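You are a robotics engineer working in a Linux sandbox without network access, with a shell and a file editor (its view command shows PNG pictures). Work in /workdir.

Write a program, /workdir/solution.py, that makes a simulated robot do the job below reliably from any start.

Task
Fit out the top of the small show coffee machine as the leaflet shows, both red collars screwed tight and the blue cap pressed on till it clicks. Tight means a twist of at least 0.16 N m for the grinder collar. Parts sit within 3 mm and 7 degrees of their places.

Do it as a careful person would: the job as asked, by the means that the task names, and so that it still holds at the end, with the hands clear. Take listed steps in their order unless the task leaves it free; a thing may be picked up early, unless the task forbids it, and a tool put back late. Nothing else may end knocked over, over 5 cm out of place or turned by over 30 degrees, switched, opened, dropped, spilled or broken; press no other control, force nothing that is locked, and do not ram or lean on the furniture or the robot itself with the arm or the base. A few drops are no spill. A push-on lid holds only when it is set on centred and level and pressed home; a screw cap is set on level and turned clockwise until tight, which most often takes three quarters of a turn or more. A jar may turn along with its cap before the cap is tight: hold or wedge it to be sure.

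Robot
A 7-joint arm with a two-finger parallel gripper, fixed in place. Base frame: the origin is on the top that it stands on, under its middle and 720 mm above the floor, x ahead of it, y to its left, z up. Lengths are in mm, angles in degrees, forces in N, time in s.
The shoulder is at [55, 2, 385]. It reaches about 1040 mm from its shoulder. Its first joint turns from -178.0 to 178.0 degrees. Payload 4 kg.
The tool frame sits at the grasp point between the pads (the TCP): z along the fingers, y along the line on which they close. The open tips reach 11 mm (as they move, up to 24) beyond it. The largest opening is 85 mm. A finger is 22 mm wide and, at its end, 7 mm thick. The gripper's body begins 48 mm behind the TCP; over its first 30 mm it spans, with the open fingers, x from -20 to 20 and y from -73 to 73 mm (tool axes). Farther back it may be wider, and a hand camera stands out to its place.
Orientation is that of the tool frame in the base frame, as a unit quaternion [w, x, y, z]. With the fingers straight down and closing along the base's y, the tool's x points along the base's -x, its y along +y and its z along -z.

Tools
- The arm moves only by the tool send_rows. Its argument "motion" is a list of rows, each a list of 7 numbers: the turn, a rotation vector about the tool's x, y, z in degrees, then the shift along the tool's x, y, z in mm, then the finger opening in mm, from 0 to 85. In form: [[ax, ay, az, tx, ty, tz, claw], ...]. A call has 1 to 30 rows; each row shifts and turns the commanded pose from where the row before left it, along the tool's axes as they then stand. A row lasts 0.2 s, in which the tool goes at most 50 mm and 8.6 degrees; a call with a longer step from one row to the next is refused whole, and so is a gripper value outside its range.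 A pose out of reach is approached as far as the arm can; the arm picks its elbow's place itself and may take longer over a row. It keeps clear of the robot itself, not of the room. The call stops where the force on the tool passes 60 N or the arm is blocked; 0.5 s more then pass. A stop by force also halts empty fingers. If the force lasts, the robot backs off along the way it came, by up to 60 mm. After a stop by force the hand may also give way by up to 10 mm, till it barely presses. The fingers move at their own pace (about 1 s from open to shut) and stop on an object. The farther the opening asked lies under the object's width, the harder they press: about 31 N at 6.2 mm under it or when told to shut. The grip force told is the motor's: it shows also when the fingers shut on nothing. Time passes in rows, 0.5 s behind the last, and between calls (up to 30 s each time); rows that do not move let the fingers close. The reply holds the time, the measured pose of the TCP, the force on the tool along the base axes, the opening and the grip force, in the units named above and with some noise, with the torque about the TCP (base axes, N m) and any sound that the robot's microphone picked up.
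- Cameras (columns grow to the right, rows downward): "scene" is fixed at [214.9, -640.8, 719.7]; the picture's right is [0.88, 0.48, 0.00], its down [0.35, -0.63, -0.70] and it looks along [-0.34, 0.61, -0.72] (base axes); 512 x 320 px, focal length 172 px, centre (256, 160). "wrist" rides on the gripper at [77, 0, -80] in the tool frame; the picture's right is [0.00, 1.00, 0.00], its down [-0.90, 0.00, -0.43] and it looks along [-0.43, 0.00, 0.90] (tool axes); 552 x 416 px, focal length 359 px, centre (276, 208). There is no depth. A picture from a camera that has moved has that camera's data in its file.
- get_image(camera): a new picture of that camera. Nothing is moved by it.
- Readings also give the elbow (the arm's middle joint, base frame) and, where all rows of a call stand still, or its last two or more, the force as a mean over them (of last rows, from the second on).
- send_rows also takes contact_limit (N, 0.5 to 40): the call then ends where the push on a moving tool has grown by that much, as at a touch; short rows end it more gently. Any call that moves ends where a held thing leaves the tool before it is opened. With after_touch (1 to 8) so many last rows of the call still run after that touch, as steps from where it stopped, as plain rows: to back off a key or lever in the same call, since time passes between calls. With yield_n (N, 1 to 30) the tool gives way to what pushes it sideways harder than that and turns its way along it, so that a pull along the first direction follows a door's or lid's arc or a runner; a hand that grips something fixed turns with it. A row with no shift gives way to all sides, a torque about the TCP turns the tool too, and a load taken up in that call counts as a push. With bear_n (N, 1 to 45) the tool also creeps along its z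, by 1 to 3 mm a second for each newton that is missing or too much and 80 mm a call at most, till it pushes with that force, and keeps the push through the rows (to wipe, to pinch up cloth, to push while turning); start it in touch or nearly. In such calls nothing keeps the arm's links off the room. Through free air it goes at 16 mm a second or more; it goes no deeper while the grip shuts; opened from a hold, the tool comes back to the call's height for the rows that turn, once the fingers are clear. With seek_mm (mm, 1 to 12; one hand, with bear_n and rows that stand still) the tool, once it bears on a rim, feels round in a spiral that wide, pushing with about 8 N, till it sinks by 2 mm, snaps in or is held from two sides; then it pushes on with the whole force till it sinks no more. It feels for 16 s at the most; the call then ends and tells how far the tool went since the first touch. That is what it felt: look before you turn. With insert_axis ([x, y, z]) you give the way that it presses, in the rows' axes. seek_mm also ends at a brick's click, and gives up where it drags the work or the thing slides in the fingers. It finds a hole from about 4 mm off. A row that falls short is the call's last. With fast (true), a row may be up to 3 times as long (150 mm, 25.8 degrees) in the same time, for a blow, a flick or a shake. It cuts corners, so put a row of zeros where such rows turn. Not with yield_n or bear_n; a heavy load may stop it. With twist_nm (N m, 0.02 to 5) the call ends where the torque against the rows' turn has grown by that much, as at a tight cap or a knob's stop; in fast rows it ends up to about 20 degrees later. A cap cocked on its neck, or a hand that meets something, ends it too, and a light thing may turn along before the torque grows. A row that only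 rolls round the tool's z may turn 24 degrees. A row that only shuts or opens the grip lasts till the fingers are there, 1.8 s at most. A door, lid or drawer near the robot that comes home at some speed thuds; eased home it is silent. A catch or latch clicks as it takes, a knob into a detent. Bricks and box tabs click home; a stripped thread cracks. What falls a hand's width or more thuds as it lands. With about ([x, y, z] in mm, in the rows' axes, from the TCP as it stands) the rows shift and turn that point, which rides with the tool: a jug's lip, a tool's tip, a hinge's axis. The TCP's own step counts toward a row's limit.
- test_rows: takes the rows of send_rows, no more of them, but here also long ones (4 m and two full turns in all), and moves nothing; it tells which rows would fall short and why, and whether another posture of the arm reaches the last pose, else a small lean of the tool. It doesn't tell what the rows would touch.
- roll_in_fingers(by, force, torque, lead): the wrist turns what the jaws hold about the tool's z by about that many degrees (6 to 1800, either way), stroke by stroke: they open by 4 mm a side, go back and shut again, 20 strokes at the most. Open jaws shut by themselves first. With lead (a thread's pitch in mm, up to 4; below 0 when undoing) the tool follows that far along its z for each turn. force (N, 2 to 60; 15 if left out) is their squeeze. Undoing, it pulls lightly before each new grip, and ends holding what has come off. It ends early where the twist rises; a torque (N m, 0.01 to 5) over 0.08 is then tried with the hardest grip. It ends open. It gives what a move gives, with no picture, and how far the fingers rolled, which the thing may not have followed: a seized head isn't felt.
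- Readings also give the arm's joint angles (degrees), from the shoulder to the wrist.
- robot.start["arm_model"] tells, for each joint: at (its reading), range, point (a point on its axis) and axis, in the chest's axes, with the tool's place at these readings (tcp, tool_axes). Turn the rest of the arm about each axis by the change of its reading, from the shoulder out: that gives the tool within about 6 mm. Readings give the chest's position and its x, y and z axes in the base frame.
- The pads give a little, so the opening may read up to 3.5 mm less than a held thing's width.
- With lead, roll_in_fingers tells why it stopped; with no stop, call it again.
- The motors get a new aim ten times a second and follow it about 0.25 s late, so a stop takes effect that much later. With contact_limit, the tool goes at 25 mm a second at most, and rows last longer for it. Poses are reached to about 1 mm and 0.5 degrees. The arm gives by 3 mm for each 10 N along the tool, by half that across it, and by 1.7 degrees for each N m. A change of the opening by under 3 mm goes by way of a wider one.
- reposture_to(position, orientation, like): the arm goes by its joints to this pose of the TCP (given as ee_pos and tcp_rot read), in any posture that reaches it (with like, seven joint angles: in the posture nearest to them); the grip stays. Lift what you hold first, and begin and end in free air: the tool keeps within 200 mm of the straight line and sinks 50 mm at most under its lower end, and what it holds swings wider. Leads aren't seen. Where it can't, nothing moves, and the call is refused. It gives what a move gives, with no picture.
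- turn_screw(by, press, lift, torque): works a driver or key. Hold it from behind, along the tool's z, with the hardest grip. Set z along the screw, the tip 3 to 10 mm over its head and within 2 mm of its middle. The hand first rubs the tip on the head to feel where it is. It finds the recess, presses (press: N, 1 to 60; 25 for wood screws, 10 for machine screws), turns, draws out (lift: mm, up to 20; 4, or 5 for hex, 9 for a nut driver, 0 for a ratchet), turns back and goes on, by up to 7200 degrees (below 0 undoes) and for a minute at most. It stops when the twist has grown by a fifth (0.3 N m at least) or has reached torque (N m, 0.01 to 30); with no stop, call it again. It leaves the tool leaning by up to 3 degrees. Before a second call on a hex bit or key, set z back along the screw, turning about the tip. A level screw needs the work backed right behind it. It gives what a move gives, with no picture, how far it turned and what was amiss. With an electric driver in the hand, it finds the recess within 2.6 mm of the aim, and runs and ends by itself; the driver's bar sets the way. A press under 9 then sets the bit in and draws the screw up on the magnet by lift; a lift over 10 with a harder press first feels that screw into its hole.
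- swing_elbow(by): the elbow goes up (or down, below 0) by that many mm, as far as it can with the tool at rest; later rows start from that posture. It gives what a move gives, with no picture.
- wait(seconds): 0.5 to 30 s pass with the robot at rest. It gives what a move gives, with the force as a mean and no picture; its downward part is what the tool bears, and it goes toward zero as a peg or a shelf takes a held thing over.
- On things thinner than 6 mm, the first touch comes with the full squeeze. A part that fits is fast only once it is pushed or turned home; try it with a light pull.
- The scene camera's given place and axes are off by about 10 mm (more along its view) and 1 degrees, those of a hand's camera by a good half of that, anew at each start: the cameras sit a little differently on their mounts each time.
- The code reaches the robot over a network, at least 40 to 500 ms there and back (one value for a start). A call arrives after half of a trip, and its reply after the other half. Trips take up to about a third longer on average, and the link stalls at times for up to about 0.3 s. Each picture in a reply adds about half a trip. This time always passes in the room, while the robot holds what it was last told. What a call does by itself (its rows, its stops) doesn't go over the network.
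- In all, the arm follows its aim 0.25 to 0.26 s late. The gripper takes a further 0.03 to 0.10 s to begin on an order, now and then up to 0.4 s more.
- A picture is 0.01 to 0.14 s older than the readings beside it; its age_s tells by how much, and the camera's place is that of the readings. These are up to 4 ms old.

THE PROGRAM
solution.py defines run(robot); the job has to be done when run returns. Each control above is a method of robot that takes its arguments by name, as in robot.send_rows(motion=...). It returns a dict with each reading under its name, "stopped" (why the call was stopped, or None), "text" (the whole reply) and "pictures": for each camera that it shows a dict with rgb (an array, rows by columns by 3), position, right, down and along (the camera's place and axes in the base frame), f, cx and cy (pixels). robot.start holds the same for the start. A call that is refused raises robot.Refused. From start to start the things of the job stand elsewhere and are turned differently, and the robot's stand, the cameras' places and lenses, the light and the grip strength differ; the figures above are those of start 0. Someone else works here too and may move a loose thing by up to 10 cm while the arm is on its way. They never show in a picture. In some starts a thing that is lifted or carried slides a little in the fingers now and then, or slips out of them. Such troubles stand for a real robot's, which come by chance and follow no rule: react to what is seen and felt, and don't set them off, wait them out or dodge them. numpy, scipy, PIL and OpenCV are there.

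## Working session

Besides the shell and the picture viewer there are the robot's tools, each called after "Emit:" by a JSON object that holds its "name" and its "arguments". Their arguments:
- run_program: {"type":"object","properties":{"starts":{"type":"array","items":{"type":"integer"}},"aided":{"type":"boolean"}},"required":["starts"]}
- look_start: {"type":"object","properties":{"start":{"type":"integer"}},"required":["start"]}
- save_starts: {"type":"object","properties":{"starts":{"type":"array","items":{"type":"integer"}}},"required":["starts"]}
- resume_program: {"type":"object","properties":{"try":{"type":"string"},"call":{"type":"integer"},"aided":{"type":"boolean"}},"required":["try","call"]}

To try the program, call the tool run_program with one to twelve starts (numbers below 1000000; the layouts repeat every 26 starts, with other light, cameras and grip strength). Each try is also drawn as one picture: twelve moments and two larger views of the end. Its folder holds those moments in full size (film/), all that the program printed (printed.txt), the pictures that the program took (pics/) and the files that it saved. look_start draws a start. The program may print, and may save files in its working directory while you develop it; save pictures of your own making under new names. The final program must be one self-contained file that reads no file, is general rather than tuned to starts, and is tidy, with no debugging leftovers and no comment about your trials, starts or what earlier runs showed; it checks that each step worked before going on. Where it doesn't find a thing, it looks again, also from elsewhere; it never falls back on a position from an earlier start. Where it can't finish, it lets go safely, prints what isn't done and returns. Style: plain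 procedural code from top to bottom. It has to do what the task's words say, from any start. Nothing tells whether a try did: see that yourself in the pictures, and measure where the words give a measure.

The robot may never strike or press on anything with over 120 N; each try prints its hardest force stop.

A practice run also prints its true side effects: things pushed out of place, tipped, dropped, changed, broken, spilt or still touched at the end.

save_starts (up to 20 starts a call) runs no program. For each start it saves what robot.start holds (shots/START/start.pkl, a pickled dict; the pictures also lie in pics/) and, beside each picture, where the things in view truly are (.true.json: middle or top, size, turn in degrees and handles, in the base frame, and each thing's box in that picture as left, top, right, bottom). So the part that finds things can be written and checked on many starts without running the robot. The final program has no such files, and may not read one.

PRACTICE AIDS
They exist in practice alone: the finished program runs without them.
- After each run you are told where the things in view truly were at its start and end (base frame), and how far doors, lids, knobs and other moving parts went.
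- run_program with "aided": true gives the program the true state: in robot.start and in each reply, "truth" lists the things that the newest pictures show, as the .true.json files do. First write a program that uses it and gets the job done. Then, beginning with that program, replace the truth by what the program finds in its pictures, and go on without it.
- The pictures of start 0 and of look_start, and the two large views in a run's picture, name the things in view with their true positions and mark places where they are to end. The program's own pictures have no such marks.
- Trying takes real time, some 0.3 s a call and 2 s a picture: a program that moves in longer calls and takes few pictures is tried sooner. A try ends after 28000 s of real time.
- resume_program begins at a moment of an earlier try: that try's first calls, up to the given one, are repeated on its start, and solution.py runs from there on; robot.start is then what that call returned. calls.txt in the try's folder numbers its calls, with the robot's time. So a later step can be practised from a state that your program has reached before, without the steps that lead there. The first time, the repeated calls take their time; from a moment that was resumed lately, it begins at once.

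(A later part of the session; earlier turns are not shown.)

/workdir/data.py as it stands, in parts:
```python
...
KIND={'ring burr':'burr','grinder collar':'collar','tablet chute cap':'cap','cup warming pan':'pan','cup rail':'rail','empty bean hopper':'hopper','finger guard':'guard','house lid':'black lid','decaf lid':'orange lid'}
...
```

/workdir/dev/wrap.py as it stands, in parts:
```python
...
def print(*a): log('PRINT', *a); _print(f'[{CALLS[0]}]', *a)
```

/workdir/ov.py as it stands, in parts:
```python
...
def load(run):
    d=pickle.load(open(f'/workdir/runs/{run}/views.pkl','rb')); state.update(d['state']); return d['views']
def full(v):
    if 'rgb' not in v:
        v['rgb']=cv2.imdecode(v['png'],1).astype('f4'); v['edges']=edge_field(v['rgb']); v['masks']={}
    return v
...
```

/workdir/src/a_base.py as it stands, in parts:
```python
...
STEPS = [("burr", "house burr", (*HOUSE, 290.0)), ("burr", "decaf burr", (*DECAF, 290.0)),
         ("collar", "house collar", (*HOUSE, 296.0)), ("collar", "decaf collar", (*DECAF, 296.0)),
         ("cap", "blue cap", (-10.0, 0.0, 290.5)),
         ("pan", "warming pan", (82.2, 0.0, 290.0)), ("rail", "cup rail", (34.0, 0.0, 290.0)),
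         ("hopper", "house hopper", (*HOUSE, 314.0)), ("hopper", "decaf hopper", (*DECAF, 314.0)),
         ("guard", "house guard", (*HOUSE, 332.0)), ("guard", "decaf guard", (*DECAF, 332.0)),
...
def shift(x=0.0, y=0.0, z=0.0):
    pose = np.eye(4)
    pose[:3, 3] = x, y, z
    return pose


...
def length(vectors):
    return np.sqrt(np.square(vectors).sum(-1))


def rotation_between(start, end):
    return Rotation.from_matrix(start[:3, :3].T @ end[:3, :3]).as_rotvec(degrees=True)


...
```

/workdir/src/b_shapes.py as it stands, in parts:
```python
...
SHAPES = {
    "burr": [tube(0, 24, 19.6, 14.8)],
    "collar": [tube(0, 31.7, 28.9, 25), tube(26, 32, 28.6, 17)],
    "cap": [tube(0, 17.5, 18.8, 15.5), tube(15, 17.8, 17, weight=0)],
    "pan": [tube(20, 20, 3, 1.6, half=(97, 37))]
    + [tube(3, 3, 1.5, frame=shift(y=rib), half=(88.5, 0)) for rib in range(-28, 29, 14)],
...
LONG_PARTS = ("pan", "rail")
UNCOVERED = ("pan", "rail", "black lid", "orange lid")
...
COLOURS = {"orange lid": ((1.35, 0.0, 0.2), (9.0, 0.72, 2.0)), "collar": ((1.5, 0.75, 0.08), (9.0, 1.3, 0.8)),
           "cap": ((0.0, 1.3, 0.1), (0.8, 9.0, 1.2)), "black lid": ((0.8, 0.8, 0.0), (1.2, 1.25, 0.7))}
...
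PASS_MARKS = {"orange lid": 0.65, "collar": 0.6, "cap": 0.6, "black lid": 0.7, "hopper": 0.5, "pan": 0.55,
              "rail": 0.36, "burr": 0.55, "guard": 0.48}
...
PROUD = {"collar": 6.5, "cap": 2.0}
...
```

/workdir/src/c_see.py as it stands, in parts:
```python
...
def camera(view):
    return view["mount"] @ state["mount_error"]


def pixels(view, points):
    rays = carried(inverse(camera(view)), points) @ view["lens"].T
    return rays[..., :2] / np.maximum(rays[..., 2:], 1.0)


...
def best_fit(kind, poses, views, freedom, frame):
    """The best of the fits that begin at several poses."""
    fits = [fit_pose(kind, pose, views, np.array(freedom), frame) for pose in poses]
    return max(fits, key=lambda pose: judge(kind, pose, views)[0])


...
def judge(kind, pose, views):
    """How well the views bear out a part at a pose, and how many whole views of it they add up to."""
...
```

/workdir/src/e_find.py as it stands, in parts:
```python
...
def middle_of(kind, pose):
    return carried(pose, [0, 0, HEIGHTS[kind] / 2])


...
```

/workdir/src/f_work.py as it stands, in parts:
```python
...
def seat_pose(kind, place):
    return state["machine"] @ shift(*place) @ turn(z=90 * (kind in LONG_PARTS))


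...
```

```bash
cd /workdir; export OMP_NUM_THREADS=1 OPENBLAS_NUM_THREADS=1; cat > t_seat.py <<'E'
from ov import *
from multiprocessing import Pool
def one(r):
    V=load(r); R=[]; n={}
    for v in V:
        if not v.get('truth') or v.get('held') or not({'sits_right','find_machine','check_all','withdraw','examine','look_over'}&set(v['who'])): continue
        for i,(k,name,place) in enumerate(STEPS):
            goal=seat_pose(k,place); mid=middle_of(k,goal); u=pixels(v,mid)
            if not(100<u[0]<450 and 60<u[1]<330) or length(camera(v)[:3,3]-mid)>380: continue
            there=any(KIND.get(t['name'])==k and length(t['centre']-mid)<9 for t in v['truth']); nf=len(v['fitted'])
            if not there and not (i-2<=nf<=i) or there and nf-i>(2 if k not in UNCOVERED else 20): continue
            if n.get((i,there),0)>=3: continue
            n[i,there]=n.get((i,there),0)+1; full(v)
            pose=best_fit(k,[shift(z=h)@goal for h in (0,3.5,7)],[v],(2,2,4,1,1,k in LONG_PARTS),shift(*mid)); m,l,c=judge(k,pose,[v])
            sub=[]
            if 'lid' in k or k=='guard':
                keep=SHAPES[k]; SHAPES[k]=keep[1:2]; sub=[judge(k,pose,[v])[0]]; SHAPES[k]=keep
            R.append((r,v['call'],k,there,m/PASS_MARKS[k],middle_of(k,pose)-mid,length(rotation_between(goal,pose)),[c[0]/c[1],c[2]/c[1],c[1]],sub,l,'sits_right' in v['who'] and nf==i+1))
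        v.pop('rgb',0);v.pop('edges',0);v.pop('masks',0)
    return R
R=sum(Pool(2).map(one,[d[5:] for d in sorted(glob.glob('runs/025*')+glob.glob('runs/031*')+glob.glob('runs/020*'))]),[]); pickle.dump(R,open('seat.pkl','wb'))
E
time python3 t_seat.py; cat > t_seat2.py <<'E'
from ov import *
R=pickle.load(open('seat.pkl','rb'))
for k in PASS_MARKS:
  for t in (True,False):
    X=[r for r in R if r[2]==k and r[3]==t and (r[10] or not t)]; ok=[r for r in X if length(r[5][:2])<2.5 and -3.5<r[5][2]<2+PROUD.get(k,0) and r[6]<5]
    print(k,t,len(X),len(ok),ok and np.percentile([r[4] for r in ok],[0,5,50,95,100]),ok and ok[0][8] and np.percentile([r[8] for r in ok],[0,5,50,95,100]), *(np.percentile([r[7] for r in ok],[0,100],0) if ok and k in COLOURS else ''))
E
python3 t_seat2.py
```

```text
orange lid True 25 25 [1.54 1.55 1.6  1.65 1.67] [0.6  0.62 0.71 0.78 0.78] [1.76 0.39 0.47] [1.93 0.49 0.65]
orange lid False 26 12 [1.06 1.06 1.18 1.27 1.27] [-0.09 -0.08  0.07  0.18  0.21] [0.95 1.05 0.4 ] [0.98 1.08 0.53]
collar True 139 139 [1.48 1.53 1.6  1.64 1.66] [] [2.25 0.95 0.13] [3.63 1.04 0.39]
collar False 164 102 [0.07 0.09 0.56 0.71 0.76] [] [0.87 1.05 0.2 ] [0.98 1.19 0.49]
cap True 66 66 [1.67 1.74 1.82 1.88 1.91] [] [0.54 1.5  0.49] [0.58 1.71 0.87]
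cap False 24 14 [0.43 0.46 1.02 1.27 1.36] [] [0.89 1.1  0.16] [0.95 1.2  0.36]
black lid True 25 25 [1.05 1.09 1.32 1.39 1.43] [0.3  0.43 0.63 0.74 0.88] [0.92 1.   0.2 ] [1.   1.08 0.3 ]
black lid False 36 30 [0.71 0.77 1.04 1.22 1.27] [-0.19 -0.11  0.    0.26  0.28] [0.94 1.03 0.39] [0.99 1.08 0.64]
hopper True 60 60 [0.74 1.41 1.67 1.8  1.81] []
hopper False 35 20 [0.06 0.07 0.29 0.47 0.5 ] []
pan True 35 32 [1.42 1.46 1.55 1.67 1.68] []
pan False 10 6 [0.13 0.14 0.19 0.2  0.2 ] []
rail True 42 34 [1.52 1.56 1.85 2.   2.01] []
rail False 102 35 [0.04 0.07 0.35 0.49 0.5 ] []
burr True 91 58 [1.33 1.36 1.69 1.79 1.82] []
burr False 216 57 [0.33 0.48 1.29 1.46 1.56] []
guard True 54 54 [1.46 1.53 1.84 2.19 2.22] [0.31 0.38 0.66 0.84 0.92]
guard False 97 27 [-0.52 -0.14  0.1   0.32  0.34] [-0.41 -0.36 -0.17  0.    0.  ]
real	1m20.191s
user	2m20.202s
sys	0m1.738s
```

```bash
cd /workdir && wc -l src/*.py && cat src/a_base.py src/b_shapes.py
```

```text
   84 src/a_base.py
  168 src/b_shapes.py
  140 src/c_see.py
  250 src/d_move.py
  408 src/e_find.py
  492 src/f_work.py
 1542 total
"""Fits out the top of the show coffee machine in the order of its leaflet.

Lengths are in mm and angles in degrees. A pose is a 4 x 4 matrix in the base frame.
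A part's own frame has its origin in the middle of its foot and z along its axis.
"""
from contextlib import suppress

import cv2
import numpy as np
from scipy.optimize import least_squares
from scipy.spatial.transform import Rotation

# The arm and the hand.
SHOULDER = np.array([60.0, 0.0, 385.0])
UPPER_ARM, FOREARM, HAND, WRIST_OFFSET = 420.8, 314.3, 309.5, 24.6
JOINT_LIMITS = np.array([150.0, 120.0, 170.0, 141.0, 165.0, 113.0, 165.0])
CAMERA_PLACE = np.array([77.0, 0.0, -80.0])
CAMERA_AXIS = np.array([-0.4305, 0.0, 0.9026])

# The machine, in a frame on the table under the middle of its top, x toward its front.
TOP = 290.0
LABELS = np.array([[-39.9, -71.45, TOP + 0.4], [-40.05, 70.7, TOP + 0.4]])
HOUSE, DECAF = (-90.0, -72.0), (-90.0, 72.0)

# The leaflet's steps: the part, what it is called, and where the middle of its foot belongs.
STEPS = [("burr", "house burr", (*HOUSE, 290.0)), ("burr", "decaf burr", (*DECAF, 290.0)),
         ("collar", "house collar", (*HOUSE, 296.0)), ("collar", "decaf collar", (*DECAF, 296.0)),
         ("cap", "blue cap", (-10.0, 0.0, 290.5)),
         ("pan", "warming pan", (82.2, 0.0, 290.0)), ("rail", "cup rail", (34.0, 0.0, 290.0)),
         ("hopper", "house hopper", (*HOUSE, 314.0)), ("hopper", "decaf hopper", (*DECAF, 314.0)),
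         ("guard", "house guard", (*HOUSE, 332.0)), ("guard", "decaf guard", (*DECAF, 332.0)),
         ("black lid", "house lid", (*HOUSE, 393.0)), ("orange lid", "decaf lid", (*DECAF, 393.0))]

state = {}


# ---------------------------------------------------------------- geometry

def shift(x=0.0, y=0.0, z=0.0):
    pose = np.eye(4)
    pose[:3, 3] = x, y, z
    return pose


def turn(x=0.0, y=0.0, z=0.0):
    pose = np.eye(4)
    pose[:3, :3] = cv2.Rodrigues(np.radians([x, y, z], dtype=float))[0]
    return pose


def inverse(pose):
    return np.linalg.inv(pose)


def carried(pose, points):
    return np.asarray(points) @ pose[:3, :3].T + pose[:3, 3]


def length(vectors):
    return np.sqrt(np.square(vectors).sum(-1))


def rotation_between(start, end):
    return Rotation.from_matrix(start[:3, :3].T @ end[:3, :3]).as_rotvec(degrees=True)


def line(start, end, step, angle):
    """Evenly spaced poses on the straight way from start (left out) to end."""
    spin, way = rotation_between(start, end), end[:3, 3] - start[:3, 3]
    count = int(max(length(way) / step, length(spin) / angle)) + 1
    return [shift(*way * k / count) @ start @ turn(*spin * k / count) for k in range(1, count + 1)]


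def hand_pose(place, heading, lean=0.0):
    """Fingers down at place, the camera toward heading, the wrist leaning away from it."""
    return shift(*place) @ turn(z=heading) @ turn(x=180) @ turn(y=lean)


def viewpoint(target, distance, heading, lean):
    return hand_pose(target, heading, lean) @ shift(*-(CAMERA_PLACE + distance * CAMERA_AXIS))


def bearing(place):
    return np.degrees(np.arctan2(place[1] - SHOULDER[1], place[0] - SHOULDER[0]))


# ---------------------------------------------------------------- shapes

def tube(low, high, outer, inner=-np.inf, frame=np.eye(4), half=(0.0, 0.0), weight=1):
    """An upright solid between two heights and two distances from a rectangle, which is mostly a point.

    Its weight tells how much its edges count in a picture.
    """
    return dict(low=low, high=high, outer=outer, inner=inner, frame=frame, half=np.array(half), weight=weight)


def box(x, y, z):
    return tube(*z, 0.0, frame=shift(np.mean(x), np.mean(y)), half=(np.ptp(x) / 2, np.ptp(y) / 2))


def placed(solids, pose):
    return [dict(solid, frame=pose @ solid["frame"]) for solid in solids]


def distance(solids, points):
    """How far each point is from the nearest solid; below zero inside it."""
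    nearest = np.full(points.shape[:-1], np.inf)
    for solid in solids:
        x, y, z = np.moveaxis(carried(inverse(solid["frame"]), points), -1, 0)
        radius = corner_distance(np.abs(x) - solid["half"][0], np.abs(y) - solid["half"][1])
        nearest = np.minimum(nearest, corner_distance(np.maximum(radius - solid["outer"], solid["inner"] - radius),
                                                      np.maximum(solid["low"] - z, z - solid["high"])))
    return nearest


def corner_distance(a, b):
    return np.where(np.minimum(a, b) > 0, np.sqrt(a * a + b * b), np.maximum(a, b))


def ring(solid, radius, height, step):
    """Evenly spaced points round a solid, and the direction of the ring at each."""
    angles = np.radians(np.arange(0.5, 361))
    spokes = np.c_[np.cos(angles), np.sin(angles)]
    corners = np.sign(spokes) * solid["half"] + radius * spokes
    run = np.r_[0, np.cumsum(length(np.diff(corners, axis=0)))]
    stops = np.linspace(0, run[-1], max(8, int(run[-1] / step)), endpoint=False)
    here, ahead = (carried(solid["frame"], np.c_[np.interp(at, run, corners[:, 0]), np.interp(at, run, corners[:, 1]),
                                                 0 * at + height]) for at in (stops, stops + 0.01))
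    return here, (ahead - here) / 0.01


def skin(solid, step):
    """Points all over the sides of a solid."""
    heights = np.linspace(solid["low"], solid["high"], int((solid["high"] - solid["low"]) / step) + 2)
    corners = carried(solid["frame"], [[x, y, 0] for x in (-1, 1) for y in (-1, 1)] * np.r_[solid["half"], 0])
    round_it = np.vstack([ring(solid, solid["outer"], 0, step)[0], corners])
    return (round_it + heights[:, None, None] * solid["frame"][:3, 2]).reshape(-1, 3)


def flanks(solid, eye, step):
    """Points on the two lines where a round solid's side turns away from the eye, and their direction."""
    x, y, _ = carried(inverse(solid["frame"]), eye)
    heights = np.arange(solid["low"] + step / 2, solid["high"] - step / 2, step)
    if solid["half"].any() or np.hypot(x, y) < 2 * solid["outer"]:
        heights = []
    spread = np.arccos(solid["outer"] / max(np.hypot(x, y), solid["outer"], 1))
    points = [(solid["outer"] * np.cos(angle), solid["outer"] * np.sin(angle), height)
              for angle in np.arctan2(y, x) + np.array([-spread, spread]) for height in heights]
    return carried(solid["frame"], np.reshape(points, (-1, 3))), np.tile(solid["frame"][:3, 2], (len(points), 1))


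def outline(solids, eye, step):
    """The edges that an eye sees of some solids, as points and directions; walls without thickness are clear."""
    sharp = [(solid, step / solid["weight"]) for solid in solids if solid["weight"]]
    pieces = [ring(solid, radius, height, fine) for solid, fine in sharp for radius in {solid["outer"], solid["inner"]}
              for height in {solid["low"], solid["high"]} if radius >= 0]
    points, directions = map(np.vstack, zip(*pieces, *(flanks(solid, eye, fine) for solid, fine in sharp)))
    sight = (eye - points) / length(eye - points)[:, None]
    seen = distance(solids, points + np.arange(0.0, 60.0, 1.2)[:, None, None] * sight).min(0) > -0.15
    return points[seen], directions[seen]


def tip_reach(width):
    """How far the fingertips reach beyond the TCP at an opening."""
    return np.sqrt(57.15 ** 2 - (width / 2 - 5.4) ** 2) - 32.85


def finger_solids(width):
    gap, tip = width / 2, tip_reach(width)
    links = [(11, gap, gap + 8, tip - 12, tip), (11, gap, gap + 13, tip - 38, tip - 12),
             (15, gap, gap + 25, tip - 52, tip - 38), (20, 0, 64 + width * 9 / 85, -95, tip - 52)]
    return [box((-half, half), (side * near, side * far), (back, front))
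            for half, near, far, back, front in links for side in (-1, 1)]


RAIL_END = 118
LID = [tube(7, 10, 58.2), tube(12, 29.5, 11)]
SHAPES = {
    "burr": [tube(0, 24, 19.6, 14.8)],
    "collar": [tube(0, 31.7, 28.9, 25), tube(26, 32, 28.6, 17)],
    "cap": [tube(0, 17.5, 18.8, 15.5), tube(15, 17.8, 17, weight=0)],
    "pan": [tube(20, 20, 3, 1.6, half=(97, 37))]
    + [tube(3, 3, 1.5, frame=shift(y=rib), half=(88.5, 0)) for rib in range(-28, 29, 14)],
    "rail": [tube(-110, 110, 5.65, frame=shift(z=52) @ turn(y=90))]
    + [tube(0, 13, 13, frame=shift(x=end), weight=3) for end in (-RAIL_END, RAIL_END)]
    + [tube(18, 44, 6, frame=shift(x=end)) for end in (-RAIL_END, RAIL_END)],
    "hopper": [tube(0, 18, 16, 13.7), tube(18, 26, 20, 13.7), tube(26, 26, 24), tube(54, 85.5, 58, 58)],
    "guard": [tube(22, 24, 22.9), tube(27.5, 55.5, 7), tube(0, 28, 12.5, weight=0)],
    "black lid": LID,
    "orange lid": LID,
}
MACHINE = [box((-160, 57), (-148, 148), (0, TOP)), box((57, 150), (-148, 148), (186, TOP)),
           box((57, 158), (-148, 148), (0, 41)), box((57, 125), (-135, 135), (41, 186)),
           box((-63, -21), (-170, 170), (0, 8)), box((-63, -21), (-151, 151), (0, 26))]
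STAND = [box((-90, 120), (-128, 214), (69, 100)), tube(0, 69, 105), tube(100, 300, 48, frame=shift(x=60)),
         tube(100, 900, 30, frame=shift(-56, 170)), box((-75, 30), (118, 222), (795, 900))]
TABLE_TOP = [tube(-99, 0, 2000)]
WALL = [box((-900, -195), (-2000, 2000), (0, 2000))]
HAND_SOLIDS = [box((-38, 38), (-43, 43), (-142, -78)), box((38, 95), (-19, 19), (-116, -76)),
               box((-54, -38), (-22, 22), (-124, -82)), box((-40, 77), (-47, 47), (-172, -138)),
               tube(-260, -172, 46), tube(-340, -260, 58)]
HEIGHTS = {"burr": 24, "collar": 32, "cap": 19, "pan": 20, "rail": 58, "hopper": 86, "guard": 56,
           "black lid": 30, "orange lid": 30}
RADII = {"burr": 20, "collar": 29, "cap": 19, "pan": 105, "rail": 131, "hopper": 58, "guard": 23,
         "black lid": 58, "orange lid": 58}
FITTINGS = [tube(TOP, 304, 24.4, 20.6, shift(-90, y)) for y in (-72, 72)] + [
    tube(TOP, 298, 14.3, 11.2, shift(-10)), tube(TOP - 1.5, TOP - 1.5, 2, frame=shift(-6), half=(152, 146))]
BODIES = dict(SHAPES, pan=[tube(0, 20, 5, half=(95, 35))],
              hopper=[tube(0, 25, 20), tube(25, 39, 38, 22), tube(39, 53, 56, 40), tube(53, 86, 58, 55)])
LONG_PARTS = ("pan", "rail")
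UNCOVERED = ("pan", "rail", "black lid", "orange lid")

# Bounds on red over green, blue over green and brightness, all relative to the table.
COLOURS = {"orange lid": ((1.35, 0.0, 0.2), (9.0, 0.72, 2.0)), "collar": ((1.5, 0.75, 0.08), (9.0, 1.3, 0.8)),
           "cap": ((0.0, 1.3, 0.1), (0.8, 9.0, 1.2)), "black lid": ((0.8, 0.8, 0.0), (1.2, 1.25, 0.7))}
GREY = ((0.8, 0.8, 0.1), (1.25, 1.25, 2.0))
PASS_MARKS = {"orange lid": 0.65, "collar": 0.6, "cap": 0.6, "black lid": 0.7, "hopper": 0.5, "pan": 0.55,
              "rail": 0.36, "burr": 0.55, "guard": 0.48}
# Shifts from which the fit of a part with many parallel edges is begun again.
SECOND_GUESSES = {"pan": [(0, 3), (0, 13)], "rail": [(5, 0), (2, 5), (-2, 5)]}
# The rims, as radius and height, on which a tilted part can touch the table, and the tilts at which to look for it.
RIMS = {"pan": [(40, 0), (40, 20)], "rail": [(13, 0), (13, 14), (6, 54)], "hopper": [(16, 0), (56.5, 54), (58, 86)],
        "guard": [(9, 0), (23, 23), (7, 56)], "black lid": [(54, 0), (58, 8), (11, 30)],
        "orange lid": [(54, 0), (58, 8), (11, 30)]}
AT_REST = dict({kind: [0] for kind in SHAPES}, burr=[0, 90], collar=[0, 90, 180], cap=[0, 90, 180],
               hopper=[0, 53, 180], guard=[0, 57, 72, 116])
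ANY_TILT = dict({kind: range(15, 180, 15) for kind in SHAPES}, burr=range(15, 90, 15), pan=[12])
NOOKS = [(-185, -130, 0), (-60, -170, 0), (100, -165, 0), (185, 0, 0), (100, 165, 0), (-60, 170, 0), (-185, 130, 0)]
TABLE = (250, 60, 0), (350, 790)

# Width in the fingers and, in the part's frame, the lowest height for the fingertips
# and the height at which the pads' middle line crosses the part.
GRIPS = {"burr": (39.6, 9, 19), "collar": (57.7, 9, 21), "cap": (37.8, 3, 12), "pan": (80, 3, 14), "rail": (12, 0, 52),
         "hopper": (4, 66, 82), "guard": (14, 37, 48), "black lid": (22, 15, 25), "orange lid": (22, 15, 25)}
# Further holds, for standing a fallen part up again: the height at which the pads cross it, and the hand's lean.
RIGHTING = {"burr": [(16, 50), (15, 62), (14, 74), (13, 86), (11, 100)],
            "collar": [(20, 50), (18, 62), (17, 74), (17, 86), (14, 100), (10, 135), (10, 150), (10, 168)],
            "cap": [(13, 50), (13, 62), (12, 74), (11, 86), (8, 100), (5, 135), (5, 150), (5, 165)],
            "guard": [(41, 58), (41, 66), (41, 74), (44, 84), (46, 94), (48, 105), (50, 116), (52, 124)],
            "hopper": [(5, 98), (7, 110), (8, 130), (8, 142), (8, 155), (8, 168)], "rail": [(13, 52), (13, 62), (12, 72)]}
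RIGHTING_WIDTHS = {"hopper": 33, "rail": 26}
# How high above its place a part first meets its seat, and how near to it it has to come in the fingers.
SEATING = {"burr": (14, 8), "collar": (9, 7.5), "cap": (8, 3), "pan": (6, 2), "rail": (11, 2), "hopper": (14, 3),
           "guard": (10, 2.5), "black lid": (7, 2), "orange lid": (7, 2)}
# How far a part stands proud of its place until it is screwed or pressed down.
PROUD = {"collar": 6.5, "cap": 2.0}
# How far a held part may have shifted along and turned about the tool's axes.
PLAY = {"pan": (0, 0.5, 5, 0, 2, 2), "rail": (0, 0.3, 0, 0, 0, 2), "hopper": (3, 1, 5, 1, 1, 2)}
USUAL_PLAY = (3, 0.2, 5, 0, 0.7, 0)
STILL = [0] * 6
STANDOFF, HOVER, CROSSING, FLATTEST, LYING = 90, 60, 535, 66, 50
TIGHT = 0.3
```

```bash
cd /workdir && cat src/c_see.py
```

```text
# ---------------------------------------------------------------- pictures

def make_view(picture, tool, width):
    mount = shift(*picture["position"])
    mount[:3, :3] = np.c_[picture["right"], picture["down"], picture["along"]]
    lens = np.array([[picture["f"], 0, picture["cx"] - 0.5], [0, picture["f"], picture["cy"] - 0.5], [0, 0, 1]])
    rgb = np.asarray(picture["rgb"], np.float32)
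    return {"rgb": rgb, "edges": edge_field(rgb), "mount": mount, "lens": lens, "tool": tool, "width": width,
            "masks": {}}


def camera(view):
    return view["mount"] @ state["mount_error"]


def pixels(view, points):
    rays = carried(inverse(camera(view)), points) @ view["lens"].T
    return rays[..., :2] / np.maximum(rays[..., 2:], 1.0)


def from_above(view, image, cells):
    """An image of the view as it falls on a level grid of points."""
    rows, columns = cells.shape[:2]
    grid = np.c_[cells[0, 1] - cells[0, 0], cells[1, 0] - cells[0, 0], cells[0, 0]]
    warp = view["lens"] @ inverse(camera(view))[:3] @ np.vstack([grid, [0, 0, 1]])
    return cv2.warpPerspective(image, warp, (columns, rows), flags=cv2.INTER_LINEAR | cv2.WARP_INVERSE_MAP)


def level_grid(middle, half, step):
    x, y = np.meshgrid(np.arange(-half[0], half[0], step), np.arange(-half[1], half[1], step), indexing="ij")
    return np.dstack([x, y, 0 * x]) + middle


def paint_hull(mask, view, points, value):
    points = points[carried(inverse(camera(view)), points)[:, 2] > 5]
    if len(points) > 2:
        cv2.fillConvexPoly(mask, cv2.convexHull(pixels(view, points).round().astype(np.int32)), value)


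def open_pixels(view, height):
    """Marks where neither the fingers nor the machine nor the robot's stand hide things at a height."""
    height = 8 * round(height / 8)
    if height not in view["masks"]:
        mask = np.zeros(view["rgb"].shape[:2], np.uint8)
        mask[1:-1, 1:-1] = 1
        fixed = [dict(solid, low=max(solid["low"], height))
                 for solid in placed(MACHINE, state["machine"]) + STAND if solid["high"] > height + 4]
        for solid in fixed + placed(finger_solids(view["width"]), view["tool"]):
            paint_hull(mask, view, skin(solid, 25), 0)
        view["masks"][height] = cv2.erode(mask, np.ones((5, 5)))
    return view["masks"][height]


def sample(image, places):
    return cv2.remap(image, np.float32(places).reshape(len(places), -1, 2), None, cv2.INTER_LINEAR)


def edge_field(rgb):
    """For each pixel, twice the angle of the edge there as a complex number that is large at sharp edges."""
    smooth = cv2.GaussianBlur(np.sqrt(rgb), (0, 0), 0.7)
    x, y = cv2.Sobel(smooth, -1, 1, 0), cv2.Sobel(smooth, -1, 0, 1)
    xx, yy, xy = (cv2.GaussianBlur(cv2.transform(product, np.ones((1, 3))), (0, 0), 0.7)
                  for product in (x * x, y * y, x * y))
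    scale = 0.7 * (xx + yy) + 0.3 * cv2.blur(xx + yy, (7, 7)) + 2.0
    return (xx - yy + 2j * xy) / scale


def trace_edges(view, solids, pose, reach):
    """Pairs points of a model's outline with the best edges of the picture within reach (mm) of them."""
    eye = carried(inverse(pose), camera(view)[:3, 3])
    zoom = view["lens"][0, 0] / length(eye)
    points, directions = outline(solids, eye, max(2.0, 3.0 / zoom))
    at = pixels(view, carried(pose, points))
    along = pixels(view, carried(pose, points + directions)) - at
    along /= length(along)[:, None] + 1e-9
    across = along[:, ::-1] * [1, -1]
    steps = int(4 * max(reach * zoom, 1.5))
    offsets = np.arange(-steps - 4, steps + 5) / 4
    places = at[:, None] + offsets[:, None] * across[:, None]
    profile = np.mean([sample(view["rgb"], places + slide * along[:, None]) for slide in (-1.5, 0, 1.5)], 0)
    slope = length(profile[:, 6:] - profile[:, :-6])
    peaks = slope[:, 1:-1] * (slope[:, 1:-1] >= np.maximum(slope[:, 2:], slope[:, :-2]))
    merit = peaks / (peaks + 15) * np.exp(-0.7 * (4 * offsets[4:-4] / steps) ** 2)
    found = at + offsets[4:-4][merit.argmax(1), None] * across
    column, row = np.clip(found.round().astype(int), 0, np.array(view["rgb"].shape[1::-1]) - 1).T
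    agreement = (view["edges"][row, column] * (across @ [1, -1j]) ** 2).real * (merit.max(1) > 0.1)
    seen = open_pixels(view, carried(pose, points)[:, 2].mean())[row, column] > 0
    return points[seen], found[seen], across[seen], agreement[seen], seen.mean()


def edge_misfit(views, traces, pose):
    return np.concatenate([((pixels(view, carried(pose, points)) - found) * across).sum(1) * np.clip(agreement, 0, 0.8)
                           for view, (points, found, across, agreement, _) in zip(views, traces)])


def nudged(pose, frame, change):
    """Pose after a shift and a turn that are given in the axes and about the origin of frame."""
    return frame @ shift(*change[:3]) @ turn(*change[3:]) @ inverse(frame) @ pose


def fit_pose(kind, pose, views, freedom, frame):
    """Lays a part's outline onto the edges in some views; freedom is its likely error in each of six ways."""
    change = np.zeros(6)
    for reach in (3.5, 2.0, 1.2):
        moved = nudged(pose, frame, change * freedom)
        traces = [trace_edges(view, SHAPES[kind], moved, reach) for view in views]
        change = least_squares(lambda x: np.r_[edge_misfit(views, traces, nudged(pose, frame, x * freedom)),
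                                               np.tile(x / 6, 36)], change, loss="cauchy", f_scale=0.7, max_nfev=8).x
    return nudged(pose, frame, change * freedom)


def best_fit(kind, poses, views, freedom, frame):
    """The best of the fits that begin at several poses."""
    fits = [fit_pose(kind, pose, views, np.array(freedom), frame) for pose in poses]
    return max(fits, key=lambda pose: judge(kind, pose, views)[0])


def crosswise(kind, directions):
    """Splits an outline into two groups; for a round part by direction, so that a mere line can't match both."""
    doubled = (directions @ [1, 1j]) ** 2
    return np.arange(len(doubled)) % 2 if kind in LONG_PARTS else ((doubled * doubled.sum().conjugate()).real < 0) * 1


def judge(kind, pose, views):
    """How well the views bear out a part at a pose, and how many whole views of it they add up to."""
    marks, shares, colours = [], [], []
    for view in views:
        points, _, across, agreement, share = trace_edges(view, SHAPES[kind], pose, 1.2)
        if share > 0.1:
            inside = np.zeros(view["rgb"].shape[:2], np.uint8)
            paint_hull(inside, view, carried(pose, points), 1)
            colours.append(np.median(view["rgb"][inside > 0], 0))
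            groups = crosswise(kind, across)
            marks.append(min((np.bincount(groups, agreement) + agreement.mean()) / (np.bincount(groups) + 1)))
            shares.append(share ** 2)
    if not marks:
        return 0.0, 0.0, np.ones(3)
    return np.average(marks, 0, shares), sum(shares), np.average(colours, 0, shares) / state["white"]
```

```bash
cd /workdir && cat src/d_move.py
```

```text
# ---------------------------------------------------------------- the arm and what it must keep clear of

def postures(poses):
    """Joint angles, elbow and wrist for each tool pose with the elbow up, and whether it is reached."""
    poses = np.asarray(poses)
    wrist = poses[:, :3, 3] - HAND * poses[:, :3, 2]
    span = wrist - SHOULDER
    out = np.sqrt(np.maximum(length(span[:, :2]) ** 2 - WRIST_OFFSET ** 2, 1))
    reach = np.clip(np.hypot(out, span[:, 2]), 150, UPPER_ARM + FOREARM - 1)
    pan = np.arctan2(span[:, 1], span[:, 0]) + np.arctan2(WRIST_OFFSET, out)
    bend = np.arccos((reach ** 2 - UPPER_ARM ** 2 - FOREARM ** 2) / (2 * UPPER_ARM * FOREARM))
    dip = np.arctan2(out, span[:, 2]) - np.arctan2(FOREARM * np.sin(bend), UPPER_ARM + FOREARM * np.cos(bend))
    elbow = SHOULDER + Rotation.from_euler("ZY", np.c_[pan, dip]).apply([0, -18, UPPER_ARM])
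    rest = Rotation.from_euler("ZY", np.c_[pan, dip + bend]).inv().as_matrix() @ poses[:, :3, :3]
    side = np.where((rest[:, 0, 2] < 0) & (np.abs(rest[:, 1, 2]) < 0.07), -1, 1)
    roll = np.where(np.abs(rest[:, 1, 2]) < 0.07, 0, np.arctan2(rest[:, 1, 2], rest[:, 0, 2]))
    twist = np.arctan2(rest[:, 1, 0] - rest[:, 0, 1], -rest[:, 0, 0] - rest[:, 1, 1])
    joints = np.degrees(np.c_[pan, dip, 0 * pan, bend, -roll, side * np.arccos(np.clip(rest[:, 2, 2], -1, 1)),
                              twist + roll])
    reached = (np.abs(joints) < JOINT_LIMITS).all(1) & (joints[:, 3] > 20) & (out > 110)
    return joints, elbow, wrist, reached


def obstacles(*but):
    parts = [part for part in state["loose"] + state["fitted"] if not any(part is other for other in but)]
    return placed(MACHINE + FITTINGS[:3], state["machine"]) + STAND + WALL + state["clutter"] + bodies(parts)


def gaps(solids, poses, points):
    """For each tool pose, the least distance from some points that ride on the tool to the solids."""
    cloud = points @ poses[:, :3, :3].transpose(0, 2, 1) + poses[:, None, :3, 3]
    middles, spread = cloud.mean(1), length(points - points.mean(0)).max()
    least = np.full(len(poses), 40.0)
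    for solid in solids:
        near = distance([solid], middles) < spread + least
        if near.any():
            least[near] = np.minimum(least[near], distance([solid], cloud[near]).min(1))
    return least


def clearances(poses, solids, opening):
    """For each tool pose, the room left round the fingers and round the rest of the arm."""
    poses = np.asarray(poses)
    _, elbow, wrist, reached = postures(poses)
    share = np.linspace(0, 1, 12)[:, None, None]
    upper_arm = distance(solids, SHOULDER + (0.15 + 0.85 * share) * (elbow - SHOULDER)).min(0) - 80
    forearm = distance(solids, elbow + share * (wrist - elbow)).min(0) - 62
    links = finger_solids(opening)
    tips = np.vstack([skin(solid, 7) for solid in links[:4]])
    knuckles = np.vstack([skin(solid, 16) for solid in links[4:]])
    hand = np.vstack([skin(solid, 20) for solid in HAND_SOLIDS])
    fingers, rest = np.full((2, len(poses)), -99.0)
    reached &= gaps(TABLE_TOP, poses, tips) > 1
    fingers[reached] = gaps(solids, poses[reached], tips)
    rest[reached] = np.minimum(gaps(solids + TABLE_TOP, poses[reached], knuckles) - 1,
                               gaps(solids + TABLE_TOP, poses[reached], hand) - 5)
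    return fingers, np.minimum(rest, np.minimum(upper_arm, forearm))


def room(poses, solids, opening, load=None):
    """For each tool pose, the least room left round the arm and round a load, given as points in the tool frame."""
    least = np.minimum(*clearances(poses, solids, opening))
    return least if load is None else np.minimum(least, gaps(solids + TABLE_TOP, np.asarray(poses), load))


def polar(pose):
    """A tool pose as the wrist's bearing, distance and height, and the hand's two tilts and twist."""
    wrist = pose[:3, 3] - HAND * pose[:3, 2]
    hand = turn(z=-bearing(wrist)) @ pose @ turn(x=180)
    axis = np.cross([0, 0, 1], hand[:3, 2])
    tilt = axis * np.degrees(np.arctan2(length(axis), hand[2, 2])) / (length(axis) + 1e-12)
    twist = rotation_between(turn(*tilt), hand)[2]
    return np.array([bearing(wrist), length((wrist - SHOULDER)[:2]), wrist[2], *tilt[:2], twist])


def from_polar(values):
    pan, out, height, tilt_x, tilt_y, twist = values
    wrist = shift(*SHOULDER[:2]) @ turn(z=pan) @ shift(out, 0, height)
    return wrist @ turn(tilt_x, tilt_y) @ turn(z=twist) @ turn(x=180) @ shift(z=HAND)


def swing(*poses):
    """Closely spaced poses that swing round the robot from each pose to the next; the first is left out."""
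    path = []
    for start, end in zip(map(polar, poses), map(polar, poses[1:])):
        change = np.abs(end - start)
        tilt = length(change[3:5])
        way = np.radians(change[0]) * (max(start[1], end[1]) + 100) + length(change[1:3]) + np.radians(tilt) * HAND
        count = int(max(way / 35, (change[0] + tilt + change[5]) / 7)) + 1
        path += [from_polar(values) for values in np.linspace(start, end, count + 1)[1:]]
    return path


def climb(pose, *scene):
    """A clear way from pose up to where the upright hand can cross the machine, or None."""
    path = [pose]
    for _ in range(25):
        here = polar(path[-1])
        rest = swing(path[-1], from_polar([min(here[0], 55), np.clip(here[1], 300, 480), CROSSING + HAND, 0, 0, here[5]]))
        if room(rest, *scene).min() > 20:
            return path + rest
        upright = -here[3:5] / max(length(here[3:5]), 6)
        steps = np.array([(np.degrees(side / here[1]), out, up, *upright * straighten, 0)
                          for side in (0, -15, 15) for out in (0, -20, 20) for up in (30, 8) for straighten in (0, 3, 6)])
        poses = [from_polar(here + step) for step in steps]
        left = room(poses, *scene)
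        best = np.argmax(np.minimum(left, 25) + np.abs(steps) @ [-0.1, -0.02, 0.2, 0.1, 0.1, 0])
        if left[best] < 2:
            return None
        path += swing(path[-1], poses[best])
    return None


def setting():
    """What the arm must keep clear of, how wide its fingers are and the points of what they hold."""
    held = state["held"]
    load = body_points(held["kind"], inverse(held["hold"])) if held else None
    return obstacles(), max(state["claw"], state["reply"]["width"]), load


def route(goal):
    """A clear way from where the tool is to goal, no higher than it needs to be; or None."""
    scene = setting()
    margin = np.clip(room([state["tool"], goal], *scene).min() - 3, 1, 20)
    if room(swing(state["tool"], goal), *scene).min() > margin:
        return swing(state["tool"], goal)
    up, down = climb(state["tool"], *scene), climb(goal, *scene)
    for height in (250, 350, 440, 1000) if up and down else ():
        rise, fall = ([way[0]] + [pose for pose in way[1:] if pose[2, 3] < height] for way in (up, down))
        across = swing(rise[-1], fall[-1])
        if room(across, *scene).min() > (25 if height < CROSSING else 5):
            return rise[1:] + across + fall[-2::-1]
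    return None


# ---------------------------------------------------------------- moving

def note(reply):
    """Keeps a reply's readings, and notices when the held part has gone."""
    w, x, y, z = reply["tcp_rot"]
    state["tool"] = shift(*reply["ee_pos"])
    state["tool"][:3, :3] = Rotation.from_quat([x, y, z, w]).as_matrix()
    state["aim"], state["reply"] = state["tool"], reply
    state["sounds"] += str(reply.get("heard", ""))
    held = state["held"]
    if held and ("left the tool" in str(reply["stopped"]) or reply["width"] < max(0.8, held["width"] - 6)):
        state.update(held=None, lost_at=state["tool"][:3, 3])
        raise RuntimeError(f"the {held['kind']} slipped out of the fingers")
    return reply


def send(rows, **options):
    """Sends rows, and keeps track of the commanded pose, which is steadier than the measured one."""
    start = aim = state["aim"]
    for row in rows:
        aim = aim @ shift(*row[3:]) @ turn(*row[:3])
    motion = [[float(value) for value in row] + [float(state["claw"])] for row in rows]
    reply = note(state["robot"].send_rows(motion=motion, **options))
    way, left = (aim - start)[:3, 3], (aim - state["tool"])[:3, 3]
    if reply["stopped"]:
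        left = (left - way * (left @ way) / (way @ way + 1e-9)) * ("contact_limit" in options)
    if length(left) < 1.2:
        state["aim"] = shift(*0.7 * left) @ state["tool"]
    return reply


def set_fingers(opening):
    state["claw"] = opening
    return send([STILL])["width"]


def follow(poses, **options):
    """Takes the tool through closely spaced poses; tells whether nothing stopped it."""
    while poses:
        poses = line(state["aim"], poses[0], 45, 8) + poses[1:]
        rows = [[*rotation_between(a, b), *(inverse(a) @ b)[:3, 3]] for a, b in zip([state["aim"]] + poses, poses[:30])]
        if send(rows, **options)["stopped"]:
            return False
        poses = poses[30:]
    return True


def move(pose, step=10.0, **options):
    return follow(line(state["aim"], pose, step, 7.0), **options)


def rise(height):
    move(shift(z=height) @ state["aim"])


def reposture(pose):
    """Goes to pose by the joints and ends with the elbow up."""
    x, y, z, w = Rotation.from_matrix(pose[:3, :3]).as_quat().tolist()
    try:
        reply = state["robot"].reposture_to(position=pose[:3, 3].tolist(), orientation=[w, x, y, z],
                                            like=postures([pose])[0][0].tolist())
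    except state["robot"].Refused:
        return False
    return not note(reply)["stopped"]


def travel(path):
    """Follows a way, and puts the arm back into the posture it was planned for whenever the elbow strays."""
    for stretch in np.array_split(path, len(path) // 11 + 1):
        if not follow(list(stretch)):
            raise RuntimeError(f"the arm was stopped on its way ({state['reply']['stopped']})")
        joints, elbow, _, _ = postures(stretch[-1:])
        astray = length(elbow - state["reply"]["elbow"]) > 40 or np.abs(joints - state["reply"]["joint angles"]).max() > 30
        if astray and room(stretch[-1:], *setting())[0] > 15:
            reposture(stretch[-1])


def go_to(pose):
    path = route(pose)
    if not path:
        raise RuntimeError("no clear way was found")
    travel(path)


def take_view():
    picture = state["robot"].get_image(camera="wrist")["pictures"]["wrist"]
    return make_view(picture, state["tool"], state["reply"]["width"])


def look_at(place, far, aside=0, slant=0, earlier=()):
    """Adds to earlier views one of a place, from a new spot as near the asked viewpoint as gives a free sight."""
    place = np.asarray(place, float)
    choices = np.array([(swerve, lean, more) for swerve in range(-140, 141, 20)
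                        for lean in (45, 35, 25, 15, 5, -5, -15) for more in (0, 70, -70)])
    poses = np.array([viewpoint(place, far + more, bearing(place) + swerve, lean) for swerve, lean, more in choices])
    eyes = poses[:, :3, :3] @ CAMERA_PLACE + poses[:, :3, 3]
    share = np.linspace(0.1, 1, 20)[:, None]
    free = distance(placed(MACHINE, state["machine"]) + STAND, place + share[..., None] * (eyes - place)) / (0.3 + share)
    merit = np.minimum(free.min(0), 60) - np.abs(choices - [aside, 25 - slant, 0]) @ [0.1, 0.2, 0.1]
    for view in earlier:
        merit += 0.3 * np.minimum(length(eyes - camera(view)[:3, 3]), 100)
    merit[~postures(poses)[3]] = -np.inf
    state["claw"], poses = 85, poses[np.argsort(-merit)[:90]]
    for pose in poses[room(poses, obstacles(), 85) > 15]:
        path = route(pose)
        if path:
            travel(path)
            return [*earlier, take_view()]
    return list(earlier)


def look_twice(place, far):
    return look_at(place, far, 35, 20, look_at(place, far, -35))
```

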